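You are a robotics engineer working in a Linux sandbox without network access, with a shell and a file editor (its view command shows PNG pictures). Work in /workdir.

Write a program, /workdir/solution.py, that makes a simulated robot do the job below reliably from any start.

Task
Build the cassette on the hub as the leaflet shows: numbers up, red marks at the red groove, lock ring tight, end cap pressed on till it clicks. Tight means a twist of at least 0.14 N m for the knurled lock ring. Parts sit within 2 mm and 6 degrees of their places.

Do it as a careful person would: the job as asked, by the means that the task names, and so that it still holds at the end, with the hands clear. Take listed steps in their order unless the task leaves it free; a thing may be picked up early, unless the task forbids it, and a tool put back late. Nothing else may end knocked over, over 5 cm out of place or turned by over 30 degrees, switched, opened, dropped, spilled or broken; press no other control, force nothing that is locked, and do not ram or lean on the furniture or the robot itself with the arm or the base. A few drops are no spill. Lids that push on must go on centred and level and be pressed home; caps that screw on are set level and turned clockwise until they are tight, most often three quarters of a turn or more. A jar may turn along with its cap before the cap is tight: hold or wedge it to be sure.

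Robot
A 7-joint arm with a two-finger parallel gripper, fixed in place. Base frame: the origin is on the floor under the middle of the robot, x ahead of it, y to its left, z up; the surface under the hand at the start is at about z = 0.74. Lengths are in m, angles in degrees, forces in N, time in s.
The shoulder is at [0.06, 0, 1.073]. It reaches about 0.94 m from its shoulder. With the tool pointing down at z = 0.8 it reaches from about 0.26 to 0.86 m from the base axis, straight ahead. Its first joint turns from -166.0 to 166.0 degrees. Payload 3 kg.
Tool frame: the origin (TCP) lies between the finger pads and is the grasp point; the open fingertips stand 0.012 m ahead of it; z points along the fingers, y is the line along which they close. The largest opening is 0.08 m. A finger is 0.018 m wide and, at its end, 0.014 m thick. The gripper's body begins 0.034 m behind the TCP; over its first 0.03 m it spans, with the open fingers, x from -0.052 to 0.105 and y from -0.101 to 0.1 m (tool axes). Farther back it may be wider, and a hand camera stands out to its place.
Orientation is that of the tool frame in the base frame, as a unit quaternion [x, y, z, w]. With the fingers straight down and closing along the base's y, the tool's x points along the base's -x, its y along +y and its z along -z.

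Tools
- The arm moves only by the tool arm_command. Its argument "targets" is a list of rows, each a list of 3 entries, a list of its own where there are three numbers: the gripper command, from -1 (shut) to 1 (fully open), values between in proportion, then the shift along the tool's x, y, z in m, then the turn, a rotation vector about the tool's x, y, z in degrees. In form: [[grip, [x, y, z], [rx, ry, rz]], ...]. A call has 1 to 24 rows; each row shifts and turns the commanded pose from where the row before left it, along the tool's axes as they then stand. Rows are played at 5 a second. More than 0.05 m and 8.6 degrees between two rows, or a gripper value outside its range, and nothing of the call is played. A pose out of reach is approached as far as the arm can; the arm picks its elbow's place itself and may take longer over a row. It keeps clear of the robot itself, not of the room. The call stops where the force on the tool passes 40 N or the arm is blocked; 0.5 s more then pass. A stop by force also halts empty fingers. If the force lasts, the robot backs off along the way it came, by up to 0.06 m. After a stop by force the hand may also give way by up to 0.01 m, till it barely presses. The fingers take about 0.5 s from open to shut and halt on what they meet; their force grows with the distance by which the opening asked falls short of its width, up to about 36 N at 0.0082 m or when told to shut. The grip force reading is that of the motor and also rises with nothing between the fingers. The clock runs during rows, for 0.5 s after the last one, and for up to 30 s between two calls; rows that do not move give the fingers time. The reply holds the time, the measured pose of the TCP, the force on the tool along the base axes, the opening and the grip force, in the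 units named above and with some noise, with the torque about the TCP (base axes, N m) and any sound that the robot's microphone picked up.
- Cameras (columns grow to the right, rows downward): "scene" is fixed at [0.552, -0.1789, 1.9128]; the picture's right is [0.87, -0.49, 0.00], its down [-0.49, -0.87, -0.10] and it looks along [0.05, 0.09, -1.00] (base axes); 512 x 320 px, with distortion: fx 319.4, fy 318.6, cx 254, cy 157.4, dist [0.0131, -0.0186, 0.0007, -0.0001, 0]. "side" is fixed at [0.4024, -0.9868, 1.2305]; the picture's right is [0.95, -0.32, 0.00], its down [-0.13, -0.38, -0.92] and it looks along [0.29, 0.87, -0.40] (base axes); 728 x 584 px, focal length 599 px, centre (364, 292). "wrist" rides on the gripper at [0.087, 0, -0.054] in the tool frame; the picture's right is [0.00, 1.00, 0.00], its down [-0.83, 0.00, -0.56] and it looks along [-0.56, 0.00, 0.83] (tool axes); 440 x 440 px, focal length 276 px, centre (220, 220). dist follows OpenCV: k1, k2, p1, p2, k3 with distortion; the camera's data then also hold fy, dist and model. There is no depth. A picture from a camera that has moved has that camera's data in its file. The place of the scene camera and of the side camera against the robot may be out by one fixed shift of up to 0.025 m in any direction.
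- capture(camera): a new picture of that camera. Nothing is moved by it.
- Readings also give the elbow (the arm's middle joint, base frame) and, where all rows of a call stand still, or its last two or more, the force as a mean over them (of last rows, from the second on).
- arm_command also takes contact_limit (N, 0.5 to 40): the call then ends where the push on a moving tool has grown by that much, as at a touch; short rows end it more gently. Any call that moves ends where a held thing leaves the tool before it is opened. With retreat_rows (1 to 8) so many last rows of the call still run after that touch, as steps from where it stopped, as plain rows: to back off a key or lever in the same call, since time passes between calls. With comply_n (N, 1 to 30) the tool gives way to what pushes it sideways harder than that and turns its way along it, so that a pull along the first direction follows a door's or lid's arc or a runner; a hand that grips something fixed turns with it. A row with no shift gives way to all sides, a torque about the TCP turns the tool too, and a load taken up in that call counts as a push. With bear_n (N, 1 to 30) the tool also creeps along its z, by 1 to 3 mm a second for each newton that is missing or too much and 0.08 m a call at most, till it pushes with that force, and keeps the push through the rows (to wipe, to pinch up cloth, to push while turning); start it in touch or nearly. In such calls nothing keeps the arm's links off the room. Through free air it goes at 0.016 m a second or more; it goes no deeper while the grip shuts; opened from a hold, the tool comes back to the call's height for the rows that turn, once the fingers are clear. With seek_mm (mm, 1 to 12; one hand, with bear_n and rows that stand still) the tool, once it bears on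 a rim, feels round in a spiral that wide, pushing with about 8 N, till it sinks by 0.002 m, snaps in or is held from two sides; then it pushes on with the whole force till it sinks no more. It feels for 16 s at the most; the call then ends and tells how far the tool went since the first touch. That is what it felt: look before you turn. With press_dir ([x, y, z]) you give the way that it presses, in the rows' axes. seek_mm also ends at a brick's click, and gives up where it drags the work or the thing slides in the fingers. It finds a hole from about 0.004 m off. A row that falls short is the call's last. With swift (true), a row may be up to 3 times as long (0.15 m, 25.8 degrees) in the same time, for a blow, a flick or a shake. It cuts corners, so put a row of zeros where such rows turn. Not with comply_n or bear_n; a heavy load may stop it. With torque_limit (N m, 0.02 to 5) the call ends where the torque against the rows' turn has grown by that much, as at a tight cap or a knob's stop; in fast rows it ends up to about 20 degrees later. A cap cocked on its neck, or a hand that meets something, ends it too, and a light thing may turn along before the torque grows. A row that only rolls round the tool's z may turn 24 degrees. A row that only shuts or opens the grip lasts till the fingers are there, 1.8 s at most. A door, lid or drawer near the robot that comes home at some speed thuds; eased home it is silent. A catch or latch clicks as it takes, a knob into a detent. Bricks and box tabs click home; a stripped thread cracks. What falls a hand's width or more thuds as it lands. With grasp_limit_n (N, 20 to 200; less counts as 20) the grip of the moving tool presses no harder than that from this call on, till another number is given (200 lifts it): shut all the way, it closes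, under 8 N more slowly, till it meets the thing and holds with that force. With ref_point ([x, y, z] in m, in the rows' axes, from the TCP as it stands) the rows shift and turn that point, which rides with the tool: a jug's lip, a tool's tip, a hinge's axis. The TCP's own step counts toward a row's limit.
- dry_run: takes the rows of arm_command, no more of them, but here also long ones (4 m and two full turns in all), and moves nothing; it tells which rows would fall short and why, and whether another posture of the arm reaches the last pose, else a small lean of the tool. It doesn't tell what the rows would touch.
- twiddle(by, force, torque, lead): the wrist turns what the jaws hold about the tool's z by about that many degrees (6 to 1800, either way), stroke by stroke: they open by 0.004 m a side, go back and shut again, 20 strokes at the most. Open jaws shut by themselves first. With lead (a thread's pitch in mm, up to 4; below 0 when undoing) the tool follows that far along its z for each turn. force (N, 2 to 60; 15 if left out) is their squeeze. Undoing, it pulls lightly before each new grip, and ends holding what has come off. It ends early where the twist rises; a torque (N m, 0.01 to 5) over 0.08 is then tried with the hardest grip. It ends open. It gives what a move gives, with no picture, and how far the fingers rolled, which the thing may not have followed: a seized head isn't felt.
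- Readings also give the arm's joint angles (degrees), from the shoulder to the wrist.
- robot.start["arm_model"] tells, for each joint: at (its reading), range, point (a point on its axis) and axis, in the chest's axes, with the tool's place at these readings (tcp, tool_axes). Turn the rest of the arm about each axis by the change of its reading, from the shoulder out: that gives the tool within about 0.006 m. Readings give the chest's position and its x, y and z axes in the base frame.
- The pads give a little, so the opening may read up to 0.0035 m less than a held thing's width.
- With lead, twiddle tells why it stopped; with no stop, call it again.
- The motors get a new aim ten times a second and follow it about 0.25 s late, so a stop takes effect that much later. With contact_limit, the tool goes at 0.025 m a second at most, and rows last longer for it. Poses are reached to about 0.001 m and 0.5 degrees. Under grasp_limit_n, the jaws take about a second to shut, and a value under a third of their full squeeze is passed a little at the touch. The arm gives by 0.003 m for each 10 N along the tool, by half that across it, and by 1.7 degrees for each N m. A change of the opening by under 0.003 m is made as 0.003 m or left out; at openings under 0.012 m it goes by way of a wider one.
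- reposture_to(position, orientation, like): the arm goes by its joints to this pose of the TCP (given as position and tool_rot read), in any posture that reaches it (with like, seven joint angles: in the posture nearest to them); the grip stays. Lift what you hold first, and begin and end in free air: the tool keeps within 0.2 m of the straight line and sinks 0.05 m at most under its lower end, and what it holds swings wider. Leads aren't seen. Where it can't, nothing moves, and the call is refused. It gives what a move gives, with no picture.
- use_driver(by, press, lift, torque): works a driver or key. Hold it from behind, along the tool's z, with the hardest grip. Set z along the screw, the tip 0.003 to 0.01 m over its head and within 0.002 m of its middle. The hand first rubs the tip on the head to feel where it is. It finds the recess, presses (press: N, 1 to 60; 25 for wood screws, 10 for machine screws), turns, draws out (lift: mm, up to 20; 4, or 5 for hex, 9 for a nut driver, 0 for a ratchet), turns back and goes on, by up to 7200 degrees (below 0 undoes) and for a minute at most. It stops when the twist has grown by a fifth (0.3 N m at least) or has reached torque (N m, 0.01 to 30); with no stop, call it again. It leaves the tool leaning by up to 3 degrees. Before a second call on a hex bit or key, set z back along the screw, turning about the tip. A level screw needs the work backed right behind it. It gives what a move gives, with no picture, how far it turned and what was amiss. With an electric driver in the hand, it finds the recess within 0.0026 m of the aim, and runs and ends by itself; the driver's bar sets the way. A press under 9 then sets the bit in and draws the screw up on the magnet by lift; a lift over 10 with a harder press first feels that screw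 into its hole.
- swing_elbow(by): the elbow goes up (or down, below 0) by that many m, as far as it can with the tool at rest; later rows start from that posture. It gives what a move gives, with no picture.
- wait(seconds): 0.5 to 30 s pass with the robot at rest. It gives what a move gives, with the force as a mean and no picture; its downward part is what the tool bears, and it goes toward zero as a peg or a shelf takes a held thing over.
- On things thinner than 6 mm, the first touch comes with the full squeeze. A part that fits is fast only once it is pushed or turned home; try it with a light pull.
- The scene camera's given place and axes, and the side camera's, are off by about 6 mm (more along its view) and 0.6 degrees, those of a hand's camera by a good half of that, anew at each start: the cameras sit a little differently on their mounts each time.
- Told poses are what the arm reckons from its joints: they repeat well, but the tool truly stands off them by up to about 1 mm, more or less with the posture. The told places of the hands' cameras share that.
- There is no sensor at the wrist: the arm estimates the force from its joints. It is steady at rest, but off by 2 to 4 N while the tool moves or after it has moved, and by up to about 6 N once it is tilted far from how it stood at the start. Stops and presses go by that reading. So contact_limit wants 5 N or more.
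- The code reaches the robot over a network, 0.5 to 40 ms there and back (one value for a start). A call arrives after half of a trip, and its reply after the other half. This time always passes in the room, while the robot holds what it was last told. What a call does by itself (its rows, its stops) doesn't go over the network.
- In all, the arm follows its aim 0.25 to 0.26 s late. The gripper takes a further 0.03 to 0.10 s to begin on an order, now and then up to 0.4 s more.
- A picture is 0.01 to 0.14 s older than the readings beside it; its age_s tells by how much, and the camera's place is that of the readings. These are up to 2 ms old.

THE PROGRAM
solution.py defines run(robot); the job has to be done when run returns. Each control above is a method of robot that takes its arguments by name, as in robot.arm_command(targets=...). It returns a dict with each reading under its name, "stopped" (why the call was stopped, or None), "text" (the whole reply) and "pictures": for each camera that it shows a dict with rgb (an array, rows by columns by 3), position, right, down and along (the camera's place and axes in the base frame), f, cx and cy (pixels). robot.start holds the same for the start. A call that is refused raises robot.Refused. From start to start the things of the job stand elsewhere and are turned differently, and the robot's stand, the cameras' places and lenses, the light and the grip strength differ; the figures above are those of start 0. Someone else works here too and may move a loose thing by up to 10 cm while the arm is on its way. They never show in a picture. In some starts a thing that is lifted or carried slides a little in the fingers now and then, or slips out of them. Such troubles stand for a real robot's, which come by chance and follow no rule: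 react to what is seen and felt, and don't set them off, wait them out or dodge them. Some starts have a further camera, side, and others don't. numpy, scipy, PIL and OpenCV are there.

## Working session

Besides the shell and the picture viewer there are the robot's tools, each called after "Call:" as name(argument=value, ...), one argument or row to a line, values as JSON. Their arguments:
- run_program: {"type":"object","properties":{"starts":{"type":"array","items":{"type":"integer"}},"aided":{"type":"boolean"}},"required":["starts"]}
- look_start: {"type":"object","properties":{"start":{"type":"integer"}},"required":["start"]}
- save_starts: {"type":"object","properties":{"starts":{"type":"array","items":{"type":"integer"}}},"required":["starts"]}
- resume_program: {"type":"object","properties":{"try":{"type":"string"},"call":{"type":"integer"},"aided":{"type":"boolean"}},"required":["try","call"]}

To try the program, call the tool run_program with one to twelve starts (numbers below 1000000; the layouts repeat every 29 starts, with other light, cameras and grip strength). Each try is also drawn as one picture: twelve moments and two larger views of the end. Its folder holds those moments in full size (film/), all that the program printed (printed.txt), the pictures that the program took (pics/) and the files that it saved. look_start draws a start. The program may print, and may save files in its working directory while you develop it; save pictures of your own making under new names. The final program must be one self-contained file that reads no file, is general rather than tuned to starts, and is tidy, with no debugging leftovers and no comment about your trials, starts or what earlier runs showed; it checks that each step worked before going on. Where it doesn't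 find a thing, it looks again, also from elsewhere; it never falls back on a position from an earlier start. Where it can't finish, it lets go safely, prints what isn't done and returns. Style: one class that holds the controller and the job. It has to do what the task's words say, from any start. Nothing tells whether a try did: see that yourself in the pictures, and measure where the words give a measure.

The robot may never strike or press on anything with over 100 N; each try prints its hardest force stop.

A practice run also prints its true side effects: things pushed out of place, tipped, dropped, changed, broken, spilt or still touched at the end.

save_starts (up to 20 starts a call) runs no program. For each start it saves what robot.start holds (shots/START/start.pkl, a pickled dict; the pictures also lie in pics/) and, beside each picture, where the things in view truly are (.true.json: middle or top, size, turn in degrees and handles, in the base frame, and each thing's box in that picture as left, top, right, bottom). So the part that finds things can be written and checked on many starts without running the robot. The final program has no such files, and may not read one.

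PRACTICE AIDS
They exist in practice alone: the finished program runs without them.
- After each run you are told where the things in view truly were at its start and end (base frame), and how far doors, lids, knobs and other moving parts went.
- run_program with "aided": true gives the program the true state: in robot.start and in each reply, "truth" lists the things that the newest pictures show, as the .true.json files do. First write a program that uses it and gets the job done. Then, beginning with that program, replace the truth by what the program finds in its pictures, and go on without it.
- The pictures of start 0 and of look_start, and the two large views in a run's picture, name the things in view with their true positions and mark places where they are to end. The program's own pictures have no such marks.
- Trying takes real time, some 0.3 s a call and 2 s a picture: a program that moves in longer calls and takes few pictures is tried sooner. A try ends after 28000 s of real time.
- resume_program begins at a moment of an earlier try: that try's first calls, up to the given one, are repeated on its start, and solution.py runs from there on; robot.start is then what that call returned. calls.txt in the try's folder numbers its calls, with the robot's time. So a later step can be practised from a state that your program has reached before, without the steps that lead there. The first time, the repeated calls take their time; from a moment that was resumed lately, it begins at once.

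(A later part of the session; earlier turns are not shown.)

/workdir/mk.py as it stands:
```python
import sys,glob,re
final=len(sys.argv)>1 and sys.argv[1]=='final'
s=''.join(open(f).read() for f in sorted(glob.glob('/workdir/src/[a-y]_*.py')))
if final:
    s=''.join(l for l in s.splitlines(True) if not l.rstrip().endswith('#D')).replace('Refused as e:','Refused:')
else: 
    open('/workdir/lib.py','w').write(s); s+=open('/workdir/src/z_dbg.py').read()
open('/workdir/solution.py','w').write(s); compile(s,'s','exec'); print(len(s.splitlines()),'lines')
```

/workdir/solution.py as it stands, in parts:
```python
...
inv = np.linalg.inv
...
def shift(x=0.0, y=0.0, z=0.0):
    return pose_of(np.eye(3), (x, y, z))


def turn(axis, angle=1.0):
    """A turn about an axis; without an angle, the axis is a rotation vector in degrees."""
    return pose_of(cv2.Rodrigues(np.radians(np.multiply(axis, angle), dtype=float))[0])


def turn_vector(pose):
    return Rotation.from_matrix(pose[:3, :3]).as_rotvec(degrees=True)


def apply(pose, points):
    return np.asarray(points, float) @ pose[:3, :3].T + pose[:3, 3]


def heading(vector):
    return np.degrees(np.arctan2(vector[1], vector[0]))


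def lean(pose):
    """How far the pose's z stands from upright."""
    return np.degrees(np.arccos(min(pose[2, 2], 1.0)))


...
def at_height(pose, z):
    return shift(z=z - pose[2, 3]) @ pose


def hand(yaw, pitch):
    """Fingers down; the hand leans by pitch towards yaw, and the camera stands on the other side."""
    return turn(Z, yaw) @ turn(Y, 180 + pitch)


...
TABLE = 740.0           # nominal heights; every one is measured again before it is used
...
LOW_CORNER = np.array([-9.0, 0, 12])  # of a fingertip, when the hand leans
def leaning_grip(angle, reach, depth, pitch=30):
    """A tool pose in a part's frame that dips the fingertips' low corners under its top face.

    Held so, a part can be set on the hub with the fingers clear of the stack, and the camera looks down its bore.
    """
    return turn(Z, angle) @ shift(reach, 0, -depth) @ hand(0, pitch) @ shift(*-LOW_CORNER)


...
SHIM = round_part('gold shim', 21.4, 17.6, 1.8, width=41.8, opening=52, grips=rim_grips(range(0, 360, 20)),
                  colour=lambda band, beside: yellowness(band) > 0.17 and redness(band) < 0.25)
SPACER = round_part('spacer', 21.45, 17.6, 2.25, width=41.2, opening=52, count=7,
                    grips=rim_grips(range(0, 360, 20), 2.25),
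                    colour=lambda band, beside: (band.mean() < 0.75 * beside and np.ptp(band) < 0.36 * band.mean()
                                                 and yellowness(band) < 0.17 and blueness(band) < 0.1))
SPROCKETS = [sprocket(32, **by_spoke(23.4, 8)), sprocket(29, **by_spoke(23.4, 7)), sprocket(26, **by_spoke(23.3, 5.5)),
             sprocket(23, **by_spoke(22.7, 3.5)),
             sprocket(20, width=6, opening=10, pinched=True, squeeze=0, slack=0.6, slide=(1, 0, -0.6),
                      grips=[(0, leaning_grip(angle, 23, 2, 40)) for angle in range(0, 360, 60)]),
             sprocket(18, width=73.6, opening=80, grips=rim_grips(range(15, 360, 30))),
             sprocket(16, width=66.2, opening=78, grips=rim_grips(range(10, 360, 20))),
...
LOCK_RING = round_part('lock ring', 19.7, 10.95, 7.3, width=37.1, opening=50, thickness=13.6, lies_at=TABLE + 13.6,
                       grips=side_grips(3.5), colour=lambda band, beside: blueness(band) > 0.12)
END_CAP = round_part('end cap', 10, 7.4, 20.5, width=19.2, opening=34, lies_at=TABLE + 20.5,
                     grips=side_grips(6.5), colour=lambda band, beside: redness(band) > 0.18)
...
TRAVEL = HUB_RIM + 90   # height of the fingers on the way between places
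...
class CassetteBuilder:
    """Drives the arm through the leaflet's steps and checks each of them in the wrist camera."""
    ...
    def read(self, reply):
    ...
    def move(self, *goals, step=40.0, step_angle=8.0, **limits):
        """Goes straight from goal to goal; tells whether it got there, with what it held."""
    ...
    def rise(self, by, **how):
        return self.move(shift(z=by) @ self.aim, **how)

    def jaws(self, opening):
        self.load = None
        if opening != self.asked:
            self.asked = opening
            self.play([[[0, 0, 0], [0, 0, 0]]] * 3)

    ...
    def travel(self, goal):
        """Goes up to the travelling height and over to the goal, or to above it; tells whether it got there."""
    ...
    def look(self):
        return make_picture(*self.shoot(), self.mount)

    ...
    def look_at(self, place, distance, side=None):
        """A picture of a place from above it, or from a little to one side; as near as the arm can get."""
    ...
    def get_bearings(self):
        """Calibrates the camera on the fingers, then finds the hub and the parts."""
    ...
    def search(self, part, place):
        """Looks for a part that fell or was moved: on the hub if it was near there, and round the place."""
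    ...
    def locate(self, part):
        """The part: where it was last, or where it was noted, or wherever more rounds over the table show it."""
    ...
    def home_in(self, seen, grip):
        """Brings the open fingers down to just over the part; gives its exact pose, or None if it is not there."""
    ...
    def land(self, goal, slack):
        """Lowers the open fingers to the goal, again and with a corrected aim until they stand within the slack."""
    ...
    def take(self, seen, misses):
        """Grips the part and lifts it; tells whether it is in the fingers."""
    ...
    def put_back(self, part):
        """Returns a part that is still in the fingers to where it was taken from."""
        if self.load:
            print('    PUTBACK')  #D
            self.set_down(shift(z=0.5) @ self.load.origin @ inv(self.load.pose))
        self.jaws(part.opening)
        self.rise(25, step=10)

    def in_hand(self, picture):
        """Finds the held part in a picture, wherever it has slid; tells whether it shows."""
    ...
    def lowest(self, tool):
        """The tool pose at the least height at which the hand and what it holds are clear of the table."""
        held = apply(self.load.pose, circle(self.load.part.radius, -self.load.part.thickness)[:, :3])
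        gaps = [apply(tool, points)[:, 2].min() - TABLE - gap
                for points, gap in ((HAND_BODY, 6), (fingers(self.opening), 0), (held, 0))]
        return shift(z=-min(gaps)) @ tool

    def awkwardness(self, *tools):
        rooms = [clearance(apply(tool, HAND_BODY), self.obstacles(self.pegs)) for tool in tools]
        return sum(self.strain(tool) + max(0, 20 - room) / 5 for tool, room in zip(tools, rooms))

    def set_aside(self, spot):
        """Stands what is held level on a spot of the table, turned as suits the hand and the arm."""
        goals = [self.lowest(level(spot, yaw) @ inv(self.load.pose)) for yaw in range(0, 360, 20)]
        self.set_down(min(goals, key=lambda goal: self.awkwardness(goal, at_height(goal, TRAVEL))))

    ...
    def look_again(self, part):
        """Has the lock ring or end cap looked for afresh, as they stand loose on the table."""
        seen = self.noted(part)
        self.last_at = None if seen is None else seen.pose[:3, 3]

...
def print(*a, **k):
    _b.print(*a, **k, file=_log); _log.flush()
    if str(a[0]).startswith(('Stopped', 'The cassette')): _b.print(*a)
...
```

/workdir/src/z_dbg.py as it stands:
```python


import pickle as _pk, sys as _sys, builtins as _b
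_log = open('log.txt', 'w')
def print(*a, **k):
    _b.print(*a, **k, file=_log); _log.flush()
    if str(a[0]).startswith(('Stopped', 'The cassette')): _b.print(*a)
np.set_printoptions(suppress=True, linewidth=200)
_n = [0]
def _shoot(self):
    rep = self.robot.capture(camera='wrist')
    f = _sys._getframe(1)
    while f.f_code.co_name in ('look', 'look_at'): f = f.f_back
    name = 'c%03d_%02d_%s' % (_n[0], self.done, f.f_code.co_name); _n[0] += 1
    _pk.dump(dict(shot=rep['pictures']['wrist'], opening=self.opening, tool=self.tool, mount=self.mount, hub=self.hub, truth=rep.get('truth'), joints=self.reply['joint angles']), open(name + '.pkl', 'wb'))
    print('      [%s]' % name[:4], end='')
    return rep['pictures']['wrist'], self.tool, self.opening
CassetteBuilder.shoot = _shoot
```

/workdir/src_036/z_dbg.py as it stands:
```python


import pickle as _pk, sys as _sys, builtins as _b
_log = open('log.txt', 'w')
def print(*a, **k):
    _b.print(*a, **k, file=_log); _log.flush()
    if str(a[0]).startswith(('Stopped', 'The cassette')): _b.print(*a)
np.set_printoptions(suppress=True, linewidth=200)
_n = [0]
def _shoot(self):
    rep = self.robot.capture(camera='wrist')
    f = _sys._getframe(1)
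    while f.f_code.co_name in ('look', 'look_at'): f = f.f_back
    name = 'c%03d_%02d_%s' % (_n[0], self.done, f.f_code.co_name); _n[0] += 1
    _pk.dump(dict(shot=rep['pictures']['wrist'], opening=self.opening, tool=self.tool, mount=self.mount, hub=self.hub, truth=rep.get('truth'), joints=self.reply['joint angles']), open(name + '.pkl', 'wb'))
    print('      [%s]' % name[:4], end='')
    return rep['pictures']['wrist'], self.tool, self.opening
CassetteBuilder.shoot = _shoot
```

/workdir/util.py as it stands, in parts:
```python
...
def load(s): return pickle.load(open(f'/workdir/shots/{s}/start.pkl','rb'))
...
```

```bash
cd /workdir; ls runs | tr '\n' ' ' | cut -c1-3000; echo; python3 ev.py 035,036,038 | cut -c1-420
```

```text
003_start0 004_start0 005_start0 006_start0 007_start0 008_start0 009_start0 010_start0 011_start0 011_start1 011_start10 011_start11 011_start2 011_start3 011_start4 011_start5 011_start6 011_start7 011_start8 011_start9 012_start0 013_start0 014_start0 015_start0 016_start0 017_start0 018_start0 019_start0 020_start0 021_start0 022_start0 023_start0 024_start0 024_start3 025_start1 025_start2 025_start3 025_start4 025_start5 025_start6 026_start6 027_start10 027_start11 027_start6 027_start7 027_start8 027_start9 028_start11 028_start7 028_start8 029_start7 030_start7 030_start8 031_start7 031_start8 032_start7 032_start8 033_start11 033_start12 033_start13 033_start14 033_start15 033_start16 033_start17 033_start18 034_start15 034_start19 034_start20 034_start21 034_start22 034_start23 035_start15 035_start24 035_start25 035_start26 035_start27 035_start28 036_start100 036_start101 036_start102 036_start103 036_start104 036_start105 036_start106 036_start107 036_start108 036_start109 036_start110 036_start111 037_start100 037_start104 037_start107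 037_start108 037_start111 038_start102 038_start104 039_start0 040_start104 041_start102 042_start107 

035_start15 spoke: INJ[745 -95 956] | NOTON op 0.0 | c20 I [799 11.8 769.9] l2 0.93 | g | REFUSED it found no wa
035_start15 32T: INJ[700 -150 907] | c39 NOTON op 0.0
035_start15 spacer: INJ[681 42 972] | NOTON op 34.7 | c46 I [683.5 45.7 762.9] l23 0.86 | NOGRIP spacer 0 | c49 I [683.6 45.6 762.6] l22 0.87 | NOGRIP spacer 0 | c52 I [683.5 45.5 762.3] l22 0.87 | == Stopped: the spacer did not go on Not done: s
035_start24 [c000]: INJ[437 -51 975] | c17 I [423.7 -52.7 753 ] l1 0.87 | c20 I [661.6 -44.4 761.1] l0 0.90 | g | no posture | c26 I [661.4 -44.4 761 ] l0 0.90 | g | c32 I [661 -43.5 760.9] l0 0.90 | g | no posture | no posture | no posture | c50 I [660.6 -43.6 761.2] l0 0.90 | g
035_start24 gold: INJ[656 231 783] | take failed op 34.4 | c65 I [656.3 234.1 761.9] l12 0.66 | NOGRIP gold shim 0 | c68 I [656.3 229.7 766 ] l1 0.83 | g | take failed op 34.4 | c73 I [660.8 241.2 762.9] l29 0.87
035_start24 spacer: INJ[600 -49 906] | c92 NOTON op 34.3
035_start24 29T: INJ[600 -49 905] | c98 NOTON op 0.0
035_start24 20T: INJ[604 -90 964] | NOTON op 0.0 | c142 I [596.1 -283 761.9] l12 0.81 | g
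035_start24 spacer: INJ[540 -268 970] | NOTON op 34.2 | c155 I [566.3 -265.9 762.3] l21 0.86 | g | take failed op 34.0 | c160 I [563.5 -251.6 762.1] l23 0.85 | g
035_start24 18T: INJ[600 -49 898] | c172 NOTON op 66.6
035_start24 16T: c181 not at hover | c184 I [585.7 -228.3 766.8] l15 0.87 | g
035_start24 spacer: INJ[532 222 970] | NOTON op 34.2 | c202 I [580.7 -333.8 733.6] l26 0.27 | c211 I [421.7 -52 756.1] l20 0.39! | == Stopped: the spacer was not found Not done: s
035_start25 gold: INJ[698 160 785] | take failed op 35.0 | c26 I [698.9 161.4 768.3] l12 0.78 | g | c31 I [698 162.2 767.1] l3 0.85 | g
035_start25 32T: INJ[712 -257 815] | NOTON op 0.0 | c43 no posture | c44 I [706.9 -241.7 766 ] l12 0.89 | g | LOST[708 -242 800] | take failed op 0.0 | no posture | c48 no posture | c49 I [710.1 -252 766.3] l12 0.91 | g
035_start25 spacer: INJ[518 -399 795] | take failed op 34.3 | c61 I [516.5 -407.3 765.2] l21 0.85 | g | take failed op 33.9 | c66 I [510.2 -407.7 764.4] l29 0.93 | g
035_start25 26T: INJ[599 -100 906] | c102 NOTON op 0.0 | c106 I [599.7 -101.8 892.1] l21 0.60 | g | c116 I [599.9 -101.8 891.5] l5 0.66 | g
035_start25 23T: INJ[630 -54 970] | NOTON op 0.0 | c136 I [631.5 -43.3 770.3] l21 0.54 | NOGRIP 23T 0 | c139 I [631.2 -43.5 771.1] l22 0.56 | NOGRIP 23T 0 | c142 I [631.1 -43.2 772.1] l23 0.57 | == Stopped: the 23T sprocket did not go on Not d
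035_start26 spacer: LOST[544 -298 966] | NOTON op 34.4 | c47 I [423.4 -299.5 749.5] l19 0.70 | g | INJ[423 -300 762] | take failed op 34.0 | c52 I [427.5 -297.2 749.8] l18 0.73
035_start26 26T: INJ[749 -505 831] | NOTON op 0.0 | c79 I [747.5 -509 767.6] l9 0.95 | g
035_start26 spacer: INJ[601 -150 910] | c91 NOTON op 34.0 | c95 I [603.3 -150.3 886.5] l31 0.67 | g
035_start26 23T: INJ[567 -17 967] | NOTON op 0.0 | c108 I [565.9 -18.2 753.7] l0 0.80 | g
035_start26 20T: BLOCKED [0.3 -0.5 0.4]
035_start26 spacer: INJ[486 71 975] | NOTON op 34.7 | c151 I [488 91.6 760.7] l17 0.93 | g
035_start26 16T: INJ[600 -150 902] | c163 NOTON op 58.9
035_start26 spacer: INJ[438 27 851] | NOTON op 33.7 | c170 I [431.8 39.4 763.4] l29 0.86 | g | LOST[600 -150 916] | NOTON op 34.6
035_start26 14T: INJ[600 -150 906] | c179 NOTON op 51.1 | c183 I [599.7 -150.8 893 ] l7 0.63 | g | BLOCKED [0.1 -0.5 2.9] | BLOCKED [-0.2 -0.8 2.8 | BLOCKED [0.4 0.1 3.1] | BLOCKED [-0.1 -0.5 3.3 | NOTON op 58.1 | PUTBACK | c203 I [598.5 -150.8 894.7] l9 0.66 | g | BLOCKED [-0 -1 2.8] | BLOCKED [0.2 -1 2.8]
035_start26 12T: INJ[608 -174 971] | NOTON op 43.4 | c261 I [603.7 -147.2 890.9] l16 0.26 | c264 I [585.9 -231 746.5] l8 0.91 | NOGRIP 12T 0 | c267 I [585.8 -231 745.9] l8 0.92 | NOGRIP 12T 0 | == Stopped: the 12T sprocket did not go on Not d
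035_start27 gold: INJ[650 -101 902] | c32 NOTON op 34.2
035_start27 32T: INJ[650 -100 900] | c38 NOTON op 0.0
035_start27 spacer: INJ[650 -101 927] | NOTON op 34.4
035_start27 29T: INJ[693 67 969] | NOTON op 0.0 | c49 I [683.9 61.5 761.3] l10 0.88 | g
035_start27 26T: INJ[684 -193 967] | NOTON op 0.0 | c69 I [678.6 -178.6 761.2] l8 0.84 | g | LOST[679 -178 956] | NOTON op 0.0 | c74 no posture | c75 I [764.8 -162.4 741.6] l0 0.92 | g
035_start27 23T: INJ[650 -101 910] | c94 NOTON op 0.0 | c98 I [647.1 -95.5 888.8] l29 0.79 | g
035_start27 spacer: INJ[631 -77 975] | NOTON op 34.2 | c111 I [478.9 4.6 748.7] l18 0.70 | g
035_start27 20T: BLOCKED [-0.3 -0.8 0.6
035_start27 16T: BLOCKED [-0.3 -0.3 1.3
035_start27 spacer: INJ[650 -101 898] | c162 NOTON op 34.4
035_start27 14T: INJ[584 94 971] | NOTON op 51.4 | c169 I [654.6 -98.1 874.8] l12 0.30 | c171 I [572.1 83.3 764.4] l21 0.58 | g
035_start27 lock: c190 not at hover | no posture | c193 I [533.1 -128 752.8] l0 0.84 | g | INJ[642 -104 976] | c198 I [652.5 -100.3 892.5] l27 0.44! | c201 I [696.7 -201.1 758.4] l36 0.80
035_start27 end: INJ[616 -87 984] | c214 I [648.1 -99.2 908.1] l16 0.55! | == Stopped: the end cap was not found Not done: 
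035_start28 29T: INJ[650 -50 904] | c47 NOTON op 0.0 | c51 I [641.6 -49.8 895.3] l22 0.27 | == Stopped: the 29T sprocket was not found Not d
036_start100 gold: c25 not at hover | c28 I [655.1 -155.9 840.8] l2 0.44 | c30 I [704.6 -105.9 782.4] l30 0.04! | g | c33 not at hover | g
036_start100 26T: BLOCKED [-0.8 -0.1 0.7
036_start100 23T: LOST[558 -12 968] | NOTON op 0.0 | c93 I [550.6 -22.9 767 ] l16 0.91 | g | BLOCKED [0.1 -0.2 0.7] | BLOCKED [0.3 -0.1 0.5] | BLOCKED [0 -0.1 1 ] | c111 I [650 -150.7 890.5] l2 0.64 | g | c123 I [651.5 -150.7 890.4] l5 0.67 | g | BLOCKED [-0.8 -0.4 0.8 | c150 not at hover | c153 not at hover | == Stopped: the 23T sprocket did not go on Not d
036_start101 16T: BLOCKED [-0.6 0.1 0.6]
036_start101 14T: BLOCKED [-0.8 -0.3 0.8
036_start101 12T: BLOCKED [-0.5 -0.8 2.9 | c157 I [649.3 -152.2 892.8] l10 0.70 | g
036_start101 lock: c168 not at hover | c171 I [501.8 -230.9 753.2] l0 0.87 | g
036_start102 26T: BLOCKED [-0.1 -0.5 1.1 | BLOCKED [0.2 0.7 1.3]
036_start102 spacer: STOP stopped in row 2: the force on the tool passed its limi | take failed op 33.8 | c131 I [669.9 -47.5 768.9] l3 0.87 | g | STOP stopped in row 1: the force on the tool passed its limi | take failed op 36.9 | c136 I [663.6 -50.2 765.4] l30 0.81 | NOGRIP spacer 0 | c139 I [663.3 -50.3 767.9] l32 0.81 | NOGRIP spacer 0 | c151 I [663.4 -50.7 765 ] l28 0.81 | == Stopped: the spacer did not go on No
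036_start103 14T: BLOCKED [-0.3 -0.6 1.5
036_start103 lock: c152 not at hover | c155 I [489.6 -130.2 753.8] l0 0.86 | g
036_start104 spacer: LOST[600 -50 915] | NOTON op 33.5
036_start104 20T: LOST[602 -50 901] | c101 NOTON op 0.8 | c106 I [594.6 -55.1 877.6] l20 0.20 | == Stopped: the 20T sprocket was not found Not d

036_start106 spacer: BLOCKED [-0.1 0.1 -1.6
036_start106 spacer: BLOCKED [-0.2 -0 -0.5]
036_start107 [c000]: take failed op 12.2 | c19 I [543 -122.2 760.8] l2 0.88 | g | c25 I [462.7 -182.8 760.3] l1 0.89
036_start107 spacer: take failed op 34.6 | c110 I [550.2 -270.3 766 ] l2 0.91 | g
036_start107 18T: LOST[608 -27 967] | NOTON op 66.7 | c124 I [593.6 -39.4 769.7] l27 0.56 | NOGRIP 18T 0 | c128 I [593.9 -39.4 769.6] l27 0.58 | NOGRIP 18T 0 | c132 I [593.9 -39.5 769.7] l27 0.57 | c136 I [593.7 -39.3 770 ] l27 0.58 | c144 I [593.8 -39.3 770 ] l27 0.58 | == Stopped: the 18T sprocket did not go on Not d
036_start108 [c000]: LOST[534 -37 765] | take failed op 30.0 | c16 I [532.2 -32.6 753.6] l1 0.84 | g | c22 I [490.5 7.4 753 ] l1 0.86 | c25 I [451.7 -70.3 761.2] l1 0.89
036_start108 spacer: LOST[650 -50 938] | NOTON op 34.2 | c127 I [649.3 -50 883.9] l17 0.58! | STOP stopped in row 5: the arm was blocked; the commanded po | c130 I [881.9 5.3 742.3] l2 0.64 | g | take failed op 34.0 | STOP stopped in row 5: the force on the tool passed its limi | LOST[843 32 991] | NOTON op 32.8 | no posture | c140 no posture | c141 I [828.8 11.1 742 ] l0 0.87 | g | == Stopped: the spacer did not go 
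036_start109 32T: c35 mark differs | c38 I [753.5 -384.1 765.2] l0 0.92 | g
036_start109 20T: BLOCKED [0.3 1.2 1.6]
036_start109 18T: BLOCKED [-0.2 -0.2 1.7
036_start110 20T: c97 mark differs | c100 I [585.8 -398.3 765.3] l0 0.94 | g
036_start111 [c000]: c21 not at hover | c24 I [722.2 -117.7 760.2] l1 0.87
036_start111 20T: BLOCKED [0.3 0.3 2 ]
036_start111 spacer: LOST[599 -50 970] | NOTON op 33.3 | c111 I [598.6 -49.8 875 ] l3 0.52! | c114 I [625 -42.8 768.8] l42 0.15! | c117 I [540.8 18.7 749.6] l21 0.61 | NOGRIP spacer 0 | c120 I [541.4 18.2 748.6] l21 0.63 | NOGRIP spacer 0 | c126 I [541.1 18.4 749 ] l21 0.61 | == Stopped: the spacer did not go on Not done: s
038_start102 20T: BLOCKED [1.2 -1 1.6]
038_start102 16T: LOST[700 -149 922] | take failed op 59.5 | c133 I [699.5 -156.8 889.6] l17 0.45 | d11.0p30 | c145 I [701.2 -149.2 891.3] l5 0.56 | d2.5p30
038_start102 spacer: LOST[671 -50 914] | NOTON op 34.4 | c158 I [676.8 -55.8 766.5] l31 0.89 | NOGRIP spacer 0 | c161 I [676.7 -56.5 764.8] l32 0.90 | NOGRIP spacer 0 | c164 I [676.5 -55.8 764 ] l30 0.85 | == Stopped: the spacer did not go on Not done: s
038_start104 20T: BLOCKED [-0.6 -0.3 0.9
038_start104 18T: LOST[643 356 911] | NOTON op 66.8 | c118 I [642.8 355.7 764.8] l0 0.92 | d13.0p30
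038_start104 12T: LOST[630 -170 975] | NOTON op 41.8 | c159 I [615.6 -161.7 754 ] l1 0.87 | d3.7p43 | c160 mark differs | c163 I [615.9 -161.5 753.2] l1 0.87 | d3.7p43 | c167 I [615.9 -161.6 753 ] l1 0.87 | d3.7p43 | take failed op 43.7 | c172 I [616 -156 751.7] l23 0.84 | NOGRIP 12T 0 | c175 I [616.4 -156 751.6] l23 0.84 | NOGRIP 12T 0 | == Stopped: the 12T sprocket did not go on Not d
```

```bash
cd /workdir; python3 ev.py 040,041,042 | cut -c1-900; cat lg.sh; ./lg.sh 040_start104 1 140 170
```

```text
040_start104 12T: take failed op 42.8 | c8 I [615.5 -155.2 751.5] l23 0.83 | NOGRIP 12T 0 | DRAG [615 -155 751] [6 | c14 I [670 -185.2 752.8] l1 0.70 | d3.7p30 | take failed op 43.7 | c20 I [667.6 -182.6 753 ] l1 0.83 | take failed op 43.7 | c26 I [669.2 -172.3 754.3] l2 0.82 | d3.7p43 | no posture | d3.7p43 | DRAG [666 -165 753] [6
041_start102 spacer: take failed op 37.2 | c7 I [679.5 -75.2 756.8] l45 0.68 | NOGRIP spacer 0 | DRAG [680 -75 757] [-7 | c12 I [644.4 -84.4 750.1] l21 0.63 | NOGRIP spacer 0 | DRAG [644 -84 750] [-5 | NOGRIP spacer 0 | DRAG [644 -84 751] [-5 | c22 I [772.3 -188.6 763.2] l34 0.02! | c24 I [643.6 -83.6 750.4] l21 0.69 | c29 I [643.4 -84.3 751.2] l21 0.68 | NOGRIP spacer 0 | DRAG [643 -84 751] [-5
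042_start107 18T: NOGRIP 18T 0 | DRAG [594 -39 770] [-3 | c9 I [593.8 -39.3 770 ] l27 0.58 | NOGRIP 18T 0 | DRAG [594 -39 770] [-3 | c16 I [593.7 -38.9 770 ] l27 0.59 | NOGRIP 18T 0 | c23 I [593.9 -38.4 769.7] l26 0.59 | NOGRIP 18T 0 | DRAG [594 -38 770] [-3 | DRAG [594 -38 770] [-3 | DRAG [594 -38 769] [-3 | c44 I [593.9 -37.2 769.7] l26 0.60 | NOGRIP 18T 0 | == Stopped the 18T sprocket did not go on
#!/bin/sh
# lg.sh run from to : log lines between two picture numbers
awk -v a=$2 -v b=$3 '{s=$0; while(match(s,/\[c[0-9]+\]/)){n=substr(s,RSTART+2,3)+0; s=substr(s,RSTART+RLENGTH)} if(n>=a&&n<=b)print}' /workdir/runs/$1/log.txt | sed 's/  */ /g; s/\[ /[/g; s/\. / /g; s/\.\]/]/g' | cut -c1-${4:-170}
 [c001] [c002] INSPECT [616 -162 753] -> [615.7 -161.7 753.7] lean 1 sc 0.88 True
 mark [0.01, 0.01] UPTURNED
 [c003] spot [368 -197 740] room 120.0
 grip 12T sprocket cost 4.80 depth 3.7 room 5 8.4 yaw -67 pitch 43
 [c004] [c005] hover [615.8 -161.4 752.8] d [0.1 0.3 -1 ] [0.1 0.2 0.5] lean 0.0 sc 0.83 0.88
 STOP stopped in row 5: the force on the tool changed by as much as was asked; th [617.1 -163.3 767.2] [-0.2, -2.6, 1.3]
 down [-0.3 0.4 3.2] F [-0.2, -2.6, 1.3]
 STOP stopped in row 4: the force on the tool changed by as much as was asked; th [616.4 -164.4 766.9] [-0.4, -2.8, 0.9]
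 down [0.4 -0.7 2.9] F [-0.4, -2.8, 0.9]
 op 42.8 15.3
 take failed op 42.8
 [c006] hunches [(615, -156, 754, 0.74), (602, -56, 888, 0.28)]
 [c007] [c008] INSPECT [615 -156 754] -> [615.5 -155.2 751.5] lean 23 sc 0.83 True
 mark [0.02, 0.01] UPTURNED
 [c009] spot [368 -197 740] room 120.0
 NOGRIP 12T sprocket 0
 DRAG [615 -155 751] [61 -35 0] 40 cost 0.9
 tool [592 -189 766] yaw -45 pitch 31 70
 STOP stopped in row 11: the force on the tool changed by as much as was asked; t [592 -189.6 770.7] [2.3, 0.6, 0.3]
 [c010] dragged [60.4 -33.8 1.2] 3.5 [-2.6, 2.2, 5.7]
 [c011] [c012] hunches [(670, -187, 753, 0.51), (601, -55, 887, 0.34)]
 [c013] [c014] INSPECT [670 -187 753] -> [670 -185.2 752.8] lean 1 sc 0.70 True
 mark [0.01, 0.01] UPTURNED
 [c015] spot [368 -197 740] room 120.0
 grip 12T sprocket cost 4.18 depth 3.7 room 18 17.3 yaw -15 pitch 30
 [c016] [c017] hover [670.8 -185.3 752 ] d [0.8 -0.1 -0.7] [0.1 0.2 -0.2] lean 0.0 sc 0.69 0.72
 down [0.2 0.2 3.5] F [0.6, -0.9, 6.1]
 STOP stopped in row 4: the force on the tool changed by as much as was asked; th [670.6 -185.1 767 ] [2.3, -1.1, 0.5]
 down [0.1 0.1 3.8] F [2.3, -1.1, 0.5]
 op 43.7 0.0
 take failed op 43.7
 [c018] hunches [(667, -184, 749, 0.67), (603, -55, 889, 0.29)]
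 [c019] [c020] INSPECT [667 -184 749] -> [667.6 -182.6 753 ] lean 1 sc 0.83 True
 mark [0.01, 0.02] UPTURNED
 [c021] spot [368 -197 740] room 120.0
 grip 12T sprocket cost 4.28 depth 3.7 room 17 6.2 yaw -100 pitch 30
 [c022] [c023] hover [667.5 -183.6 752.2] d [-0.1 -1 -0.8] [0.1 -0.9 0 ] lean 0.0 sc 0.72 0.69
 STOP stopped in row 5: the force on the tool changed by as much as was asked; th [668.2 -183.4 767.3] [1.1, 0.6, 1.1]
 down [-0 0.6 3.9] F [1.1, 0.6, 1.1]
 STOP stopped in row 4: the force on the tool changed by as much as was asked; th [667.8 -183.1 767.3] [0.8, -0.7, 1.6]
 down [-0.1 0.2 3.9] F [0.8, -0.7, 1.6]
 op 43.7 0.1
 take failed op 43.7
 [c024] hunches [(668, -173, 750, 0.7), (603, -55, 888, 0.29)]
 [c025] [c026] INSPECT [668 -173 750] -> [669.2 -172.3 754.3] lean 2 sc 0.82 True
 mark [0.02, 0.02] UPTURNED
 [c027] spot [368 -197 740] room 120.0
 grip 12T sprocket cost 3.93 depth 3.7 room 13 5.3 yaw -51 pitch 43
 [c028] [c029] hover [668.6 -172.3 752.4] d [-0.6 -0 -1.9] [-0.2 -0 -0 ] lean 0.0 sc 0.81 0.84
 STOP stopped in row 5: the force on the tool changed by as much as was asked; th [670.5 -174 766.8] [2.2, -0.4, 2.0]
 down [0 0.3 3.2] F [2.2, -0.4, 2.0]
 STOP stopped in row 4: the force on the tool changed by as much as was asked; th [670.4 -174.2 767.2] [1.4, 0.5, 2.9]
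 down [-0 0.3 3.6] F [1.4, 0.5, 2.9]
 STOP stopped in row 2: the held thing left the tool; the commanded pose is now t [670.5 -174.6 767.9] [1.8, 0.8, 2.8]
 op 42.5 24.2
 take failed op 42.5
 [c030] hunches [(666, -166, 750, 0.71), (603, -55, 887, 0.3)]
 no posture
 [c031] [c032] INSPECT [666 -166 750] -> [666.4 -164.9 752.7] lean 1 sc 0.85 True
 mark [0.01, 0.01] UPTURNED
 [c033] spot [368 -197 740] room 120.0
 grip 12T sprocket cost 6.06 depth 3.7 room 11 6.4 yaw -40 pitch 43
 DRAG [666 -165 753] [69 12 0] 40 cost 0.1
 tool [672 -163 763] yaw -15 pitch 30 0
 STOP stopped in row 11: the force on the tool changed by as much as was asked; t [671.8 -162.9 767.1] [0.6, -1.2, 1.1]
 [c034] dragged [58.1 11.7 -0.3] 2.6 [0.5, -1.1, -0.3]
 [c035] [c036] hunches [(717, -157, 747, 0.76), (603, -54, 887, 0.31)]
 [c037] [c038] INSPECT [717 -157 747] -> [717.2 -156.6 749.7] lean 19 sc 0.88 True
 mark [0.02, 0.02] UPTURNED
 [c039] spot [368 -197 740] room 120.0
 grip 12T sprocket cost 3.10 depth 6.2 room 14 33.1 yaw -96 pitch 43
 [c040] [c041] hover [717 -156.4 749.6] d [-0.2 0.2 -0.1] [-0.1 0.1 0 ] lean 18.8 sc 0.97 0.96
 down [-0.1 0.5 -0.1] F [1.3, 0.2, -0.4]
 op 50.5 24.2
 [c042] held [-0.3 1.2 0.1] [2.1 -0 -1 ] sc [0.92 0.81] op 50.5
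 FLIP [368 -197 859] yaw 60 cost 0.8
 HEARD thud
 [c043] hunches [(351, -213, 742, 0.78)]
 [c044] [c045] INSPECT [351 -213 742] -> [352.5 -212.5 743.4] lean 0 sc 0.91 True
 mark [0.42, 0.4] 
 grip 12T sprocket cost 3.08 depth 3.7 room 23 79.0 yaw -79 pitch 30
 [c046] [c047] hover [352.7 -212.9 742.8] d [0.2 -0.4 -0.6] [0.3 -0 -0.1] lean 0.0 sc 0.90 0.92
 down [-0.1 0 0.9] F [0.6, -0.8, 1.8]
 op 50.5 22.0
 [c048] held [0.7 0.5 -0.2] [-0 -0.2 -0 ] sc [0.86 0.86] op 50.5
 [c049] held [-0.1 0.3 -0 ] [-1.2 -0.2 -0.1] sc [0.72 0.72] op 50.5
 sight [0.1 0.1 28.2] [-1.3 -0.1 -0 ] hub [0.1 0.2] q 0.74 e [-0.1 0.3 0.1] F [-0.1, -0.5, -1.2]
 [c050] held [-0.2 0.1 0.7] [0.8 -0.1 -0.1] sc [0.8 0.8] op 50.5
 sight [-0.8 0.1 9.8] [0.9 0 -0.2] hub [-0.3 0.2] q 0.71 e [0.2 -0 0.8] F [0.7, -1.2, 0.1]
 [c051] held [-0.1 0.1 0.4] [-0.2 -0.6 -0.1] sc [0.67 0.67] op 50.5
 sight [-0.3 0.1 2.1] [-0.3 -0.4 0.1] hub [-0.1 0.2] q 0.75 e [0.1 0.1 0.6] F [-0.2, -0.7, -1.2]
 [c052] seat [0 -0.1 -0.1] [-0.1 -0 0.2] sc 0.64 True
The cassette step is done
```

```bash
cd /workdir; cat vw.py dbg.py; python3 vw.py 036_start104:101,102,103,104,105,106 035_start28:47,48,49,50,51,52 cols=4 sc=1; ./lg.sh 036_start104 97 108; ./lg.sh 035_start28 45 55
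```

```text
import sys
from util import *
def ims(run,ids,crop=(40,420,30,410)):
    out=[];lab=[]
    for i in ids:
        f=glob.glob(f'/workdir/runs/{run}/c{int(i):03d}_*.pkl')[0]; d=pickle.load(open(f,'rb'))
        out.append(d['shot']['rgb'][crop[0]:crop[1],crop[2]:crop[3]]); lab.append(run[:3]+run[9:]+' '+f.split('/')[-1][:-4])
    return out,lab
if __name__=='__main__':
    I=[];L=[]; cols=4; sc=1; crop=(40,420,30,410)
    for a in sys.argv[1:]:
        if a.startswith('cols='): cols=int(a[5:]); continue
        if a.startswith('sc='): sc=float(a[3:]); continue
        if a.startswith('crop='): crop=tuple(map(int,a[5:].split(','))); continue
        run,ids=a.split(':'); i,l=ims(run,ids.split(','),crop); I+=i;L+=l
    sheet('v',I,cols,sc,L)
from util import *
from lib import *
np.set_printoptions(precision=2,suppress=True,linewidth=200)
def pic(run,i):
    f=glob.glob(f'/workdir/runs/{run}/c{int(i):03d}_*.pkl')[0]; d=pickle.load(open(f,'rb'))
    sh=d['shot']; tool=d['tool'] if 'tool' in d else pose_of(Rotation.from_matrix(np.array([sh['right'],sh['down'],sh['along']]).T).as_matrix(),1000*np.array(sh['position']))@inv(CAMERA_MOUNT)
    p=make_picture(sh,tool,d['opening'],d['mount']); p.d=d; return p
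def draw(p,outline,pose,im=None,k=2,col=(0,255,0)):
    im=cv2.resize(p.d['shot']['rgb'],None,fx=k,fy=k,interpolation=cv2.INTER_CUBIC) if im is None else im
    for u in outline_pixels(p,outline,pose)[1]: cv2.circle(im,tuple((((u+.5)*k-.5)*16).round().astype(int)),16,col,-1,cv2.LINE_AA,4)
    return im
 [c096] [c097] hover [616.4 -435.8 764.5] d [1.7 1.2 -1.2] [0 0.2 -0.6] lean 0.0 sc 0.92 0.93
 down [0.4 -0.8 1.4] F [0.3, 0.3, 3.3]
 down [0 0.5 1.8] F [1.6, -0.2, 3.0]
 op 6.3 15.1
 [c098] held [0.4 0.2 2.4] [-0.4 -5.8 0.4] sc [0.9 0.9] op 6.3
 [c099] held [-0.1 -0 -2.4] [0.1 5.1 -0.1] sc [0.66 0.65] op 6.3
 sight [-0.3 -0.1 23.2] [0 5 -0] hub [-0 -0] q 0.54 e [0.2 0 -0.1] F [1.2, -1.1, 0.3]
 [c100] held [-1 -0.1 7.5] [0.5 -18.6 -0.5] sc [0.29 0.8 ] op 6.0
 sight [-1.2 -0.4 13.8] [0.6 -18.7 -0.5] hub [-0.3 0 ] q 0.56 e [-0 0.4 0.3] F [0.4, -1.6, 0.7]
 STOP stopped in row 5: the held thing left the tool; the commanded pose is now t [624.2 -49.7 910.4] [1.5, -0.7, 0.8]
 LOST 20T sprocket [602 -50 901]
 [c101] NOTON op 0.8
 [c102] [c103] [c104] seat [0.2 -2 0.4] [-0.1 0.1 0.7] sc 0.07 True
 seat [0.1 -0 -3 ] [0.2 0.1 -0.7] sc 0.18 True
 seat [-0.3 0.2 -1.1] [0 0 0.8] sc 0.13 True
 [c105] [c106] INSPECT [600 -50 885] -> [594.6 -55.1 877.6] lean 20 sc 0.20 True
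 [c107] hunches []
 [c108] hunches []
 [c045] held [-0.2 -0.2 0.2] [-0 -0.1 -0.2] sc [0.86 0.86] op 6.1
 [c046] held [-0 -0 -0] [0.1 0.1 0.1] sc [0.78 0.78] op 6.1
 sight [-0.3 -0.9 25.8] [0.1 0.1 0.2] hub [-0.1 -0.1] q 0.69 e [0.1 0.7 0.1] F [0.1, -0.4, -1.6]
 INJECT 29T sprocket [650 -50 904] [-0.9 0.3]
 LOST 29T sprocket [648 -49 904]
 [c047] NOTON op 0.0
 [c048] seat [0.4 -0.1 -3.9] [-0.1 0.1 0.7] sc 0.29 True
 [c049] seat [0.1 -0.5 -2.8] [-0.5 -0.2 -0.1] sc 0.27 True
 [c050] [c051] INSPECT [650 -50 878] -> [641.6 -49.8 895.3] lean 22 sc 0.27 True
 [c052] hunches []
 [c053] hunches []
 [c054] hunches []
```

View /workdir/tmp/v.png

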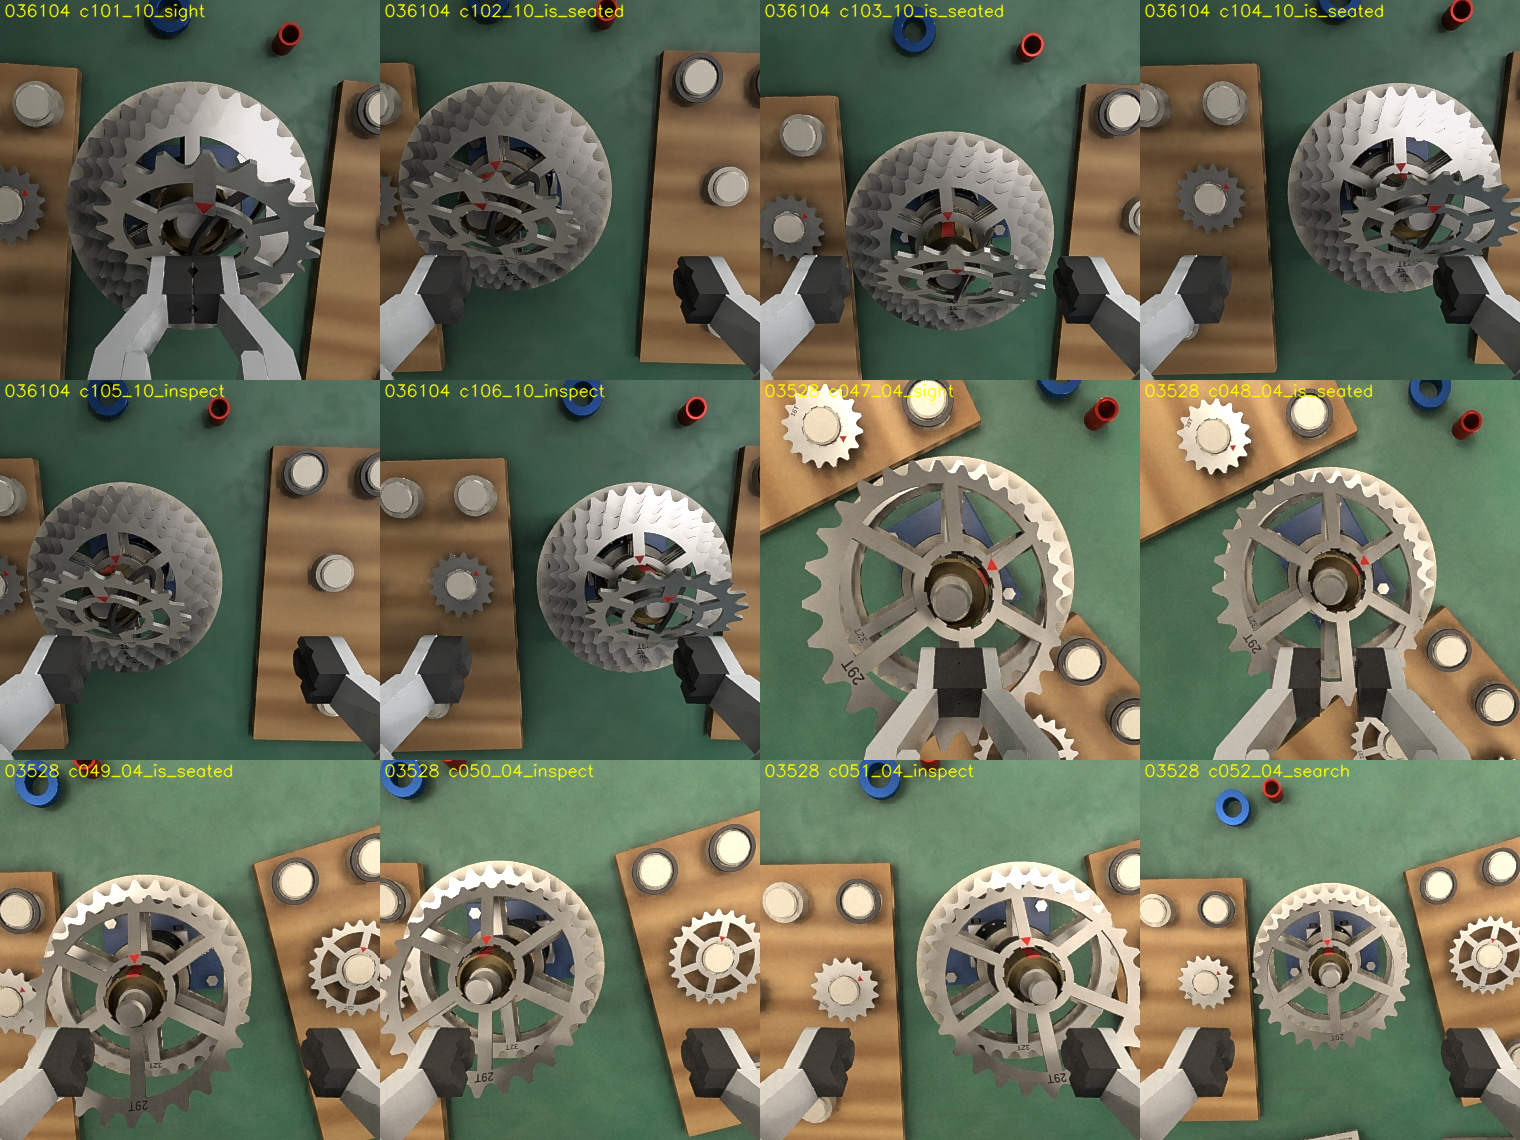

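View /workdir/start0/pics/000_side.png

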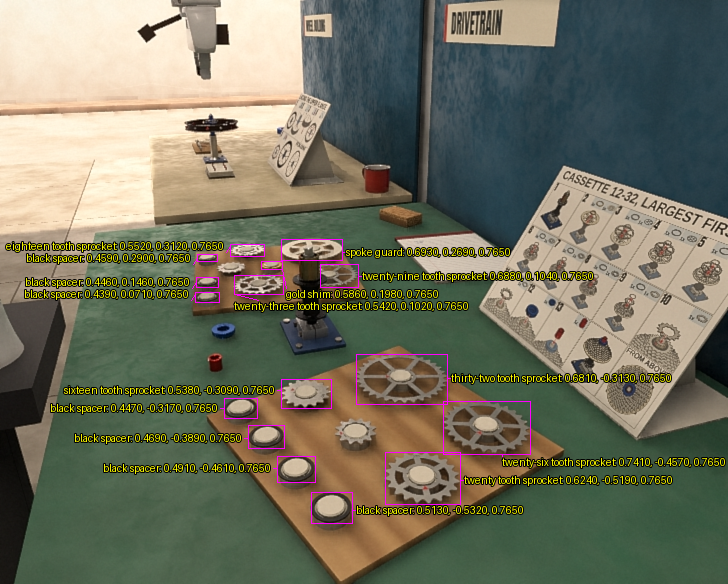

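```bash
cd /workdir; python3 mk.py; cat > exp2.txt <<'EOF'


def pick(b, part, pose, grip, press, squeeze):
    seen = Record(part=part, pose=pose, upturned=getattr(b, 'up', False), picture=None)
    b.jaws(part.opening)
    pose = b.home_in(seen, grip)
    if pose is None: return None
    b.land(pose @ grip, part.slack)
    if press: b.move(shift(z=-press) @ b.aim, step=1)
    if part.round: pose = pose @ turn(Z, heading(grip[:3, 1]) - 90)
    expected, low, F = inv(b.tool) @ pose, (apply(b.tool, LOW_CORNER) - pose[:3, 3])[2], b.reply['ft_force']
    b.jaws(squeeze)
    op = b.opening
    part.squeeze = squeeze
    b.load = Record(part=part, pose=expected, origin=pose)
    ok = b.rise(8, step=2) and b.rise(25, step=15) and b.rise(60, step=40) and b.rise(-60, step=40) and b.in_hand(b.look())
    print('RESULT', part.name, 'pitch %.0f press %.1f low %.1f Fz %.1f op %.1f -> %.1f' % (lean(grip @ turn(X, 180)), press, low, F[2], op, b.opening), bool(ok), (inv(expected) @ b.load.pose)[:3, 3].round(1) if ok else '', turn_vector(inv(expected) @ b.load.pose).round(1) if ok else '')
    b.put_back(part)
    return pose if ok else None

def flip(b, spot, pitch):
    ways = [[shift(*spot + Z * 135) @ hand(yaw, p) for p in (40, -5)] + [b.lowest(shift(*spot) @ hand(yaw, pitch))] for yaw in range(0, 360, 15)]
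    way = min(ways, key=lambda way: b.awkwardness(*way))
    print('    FLIP', way[-1][:3, 3].round(), 'cost %.1f' % b.awkwardness(*way), 'part at', (way[-1] @ b.load.pose)[:3, 3].round(), lean(way[-1] @ b.load.pose))
    part = b.load.part
    if b.travel(way[0]) and b.move(*way, step=20):
        b.look()
        b.jaws(min(part.opening + 10, 80))
        b.look()
        b.move(shift(z=50) @ b.aim @ shift(z=-40), step=15)
        b.move(at_height(way[1], TRAVEL))

def views(b, spot):
    for d, side in ((350, None), (160, 115), (160, -115)):
        b.look_at(spot, d, side)
        print('  truth', [t for t in b.robot.wait(seconds=0.5).get('truth', []) if 'cap' in t['name'] or 'ring' in t['name']])

def run(robot):
    b = CassetteBuilder(robot)
    b.get_bearings()
    spots = [np.r_[370, y, TABLE] for y in (-400, -290, -180, 130, 240, -60, 30)]
    for part, spot, p0, p1 in ((LOCK_RING, spots[5], 57, -55), (END_CAP, spots[6], -15, 65)):
        print('*', part.name)
        b.look_again(part)
        old = part.grips
        part.grips = [(0, leaning_grip(a, 1, 6, p0) if p0 > 0 else shift(z=-8) @ hand(a, p0) @ shift(z=-8.5)) for a in range(0, 360, 15)]
        try:
            if b.take(b.locate(part), []): flip(b, spot, p1 if p0 > 0 else 75)
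            views(b, spot)
        except RuntimeError as e: print(e)
        part.grips = old
    for part, spot in zip([SPACER, SPROCKETS[-1], SPROCKETS[-2], SPROCKETS[-4], SHIM], spots):
        print('*', part.name, b.reply['clock'])
        b.last_at = None
        if not b.take(b.locate(part), []): continue
        b.set_aside(spot)
        pose, width = None, part.width
        for pitch, press, gap in ((1, 0, 0), (1, 2.5, 0), (30, 0, 1), (30, 2.5, 1), (43, 2.5, 1), (12, 2.5, 1), (60, 2.5, 1), (1, 2.5, 1)):
            if pose is None:
                seen = b.search(part, spot)
                if not seen: print('   not found'); break
                pose = seen.pose
            angles = (90 + 90 + (np.arange(part.teeth) + gap / 2) * 360 / part.teeth) if part.teeth else np.arange(0, 360, 20)
            grips = [leaning_grip(a, 9 if pitch < 5 else 0.4, part.thickness + 0.7, pitch) for a in angles]
            grip = min(grips, key=lambda g: b.awkwardness(pose @ g, at_height(pose @ g, TRAVEL)))
            pose = pick(b, part, pose, grip, press, width - (17 if part.teeth else 7))
            spot = b.last_at
    b.jaws(80)
    b.move(at_height(b.aim, 1050))
EOF
cat exp2.txt >> solution.py; python3 -c "compile(open('/workdir/solution.py').read(),'s','exec')"
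```

```text
1428 lines
```

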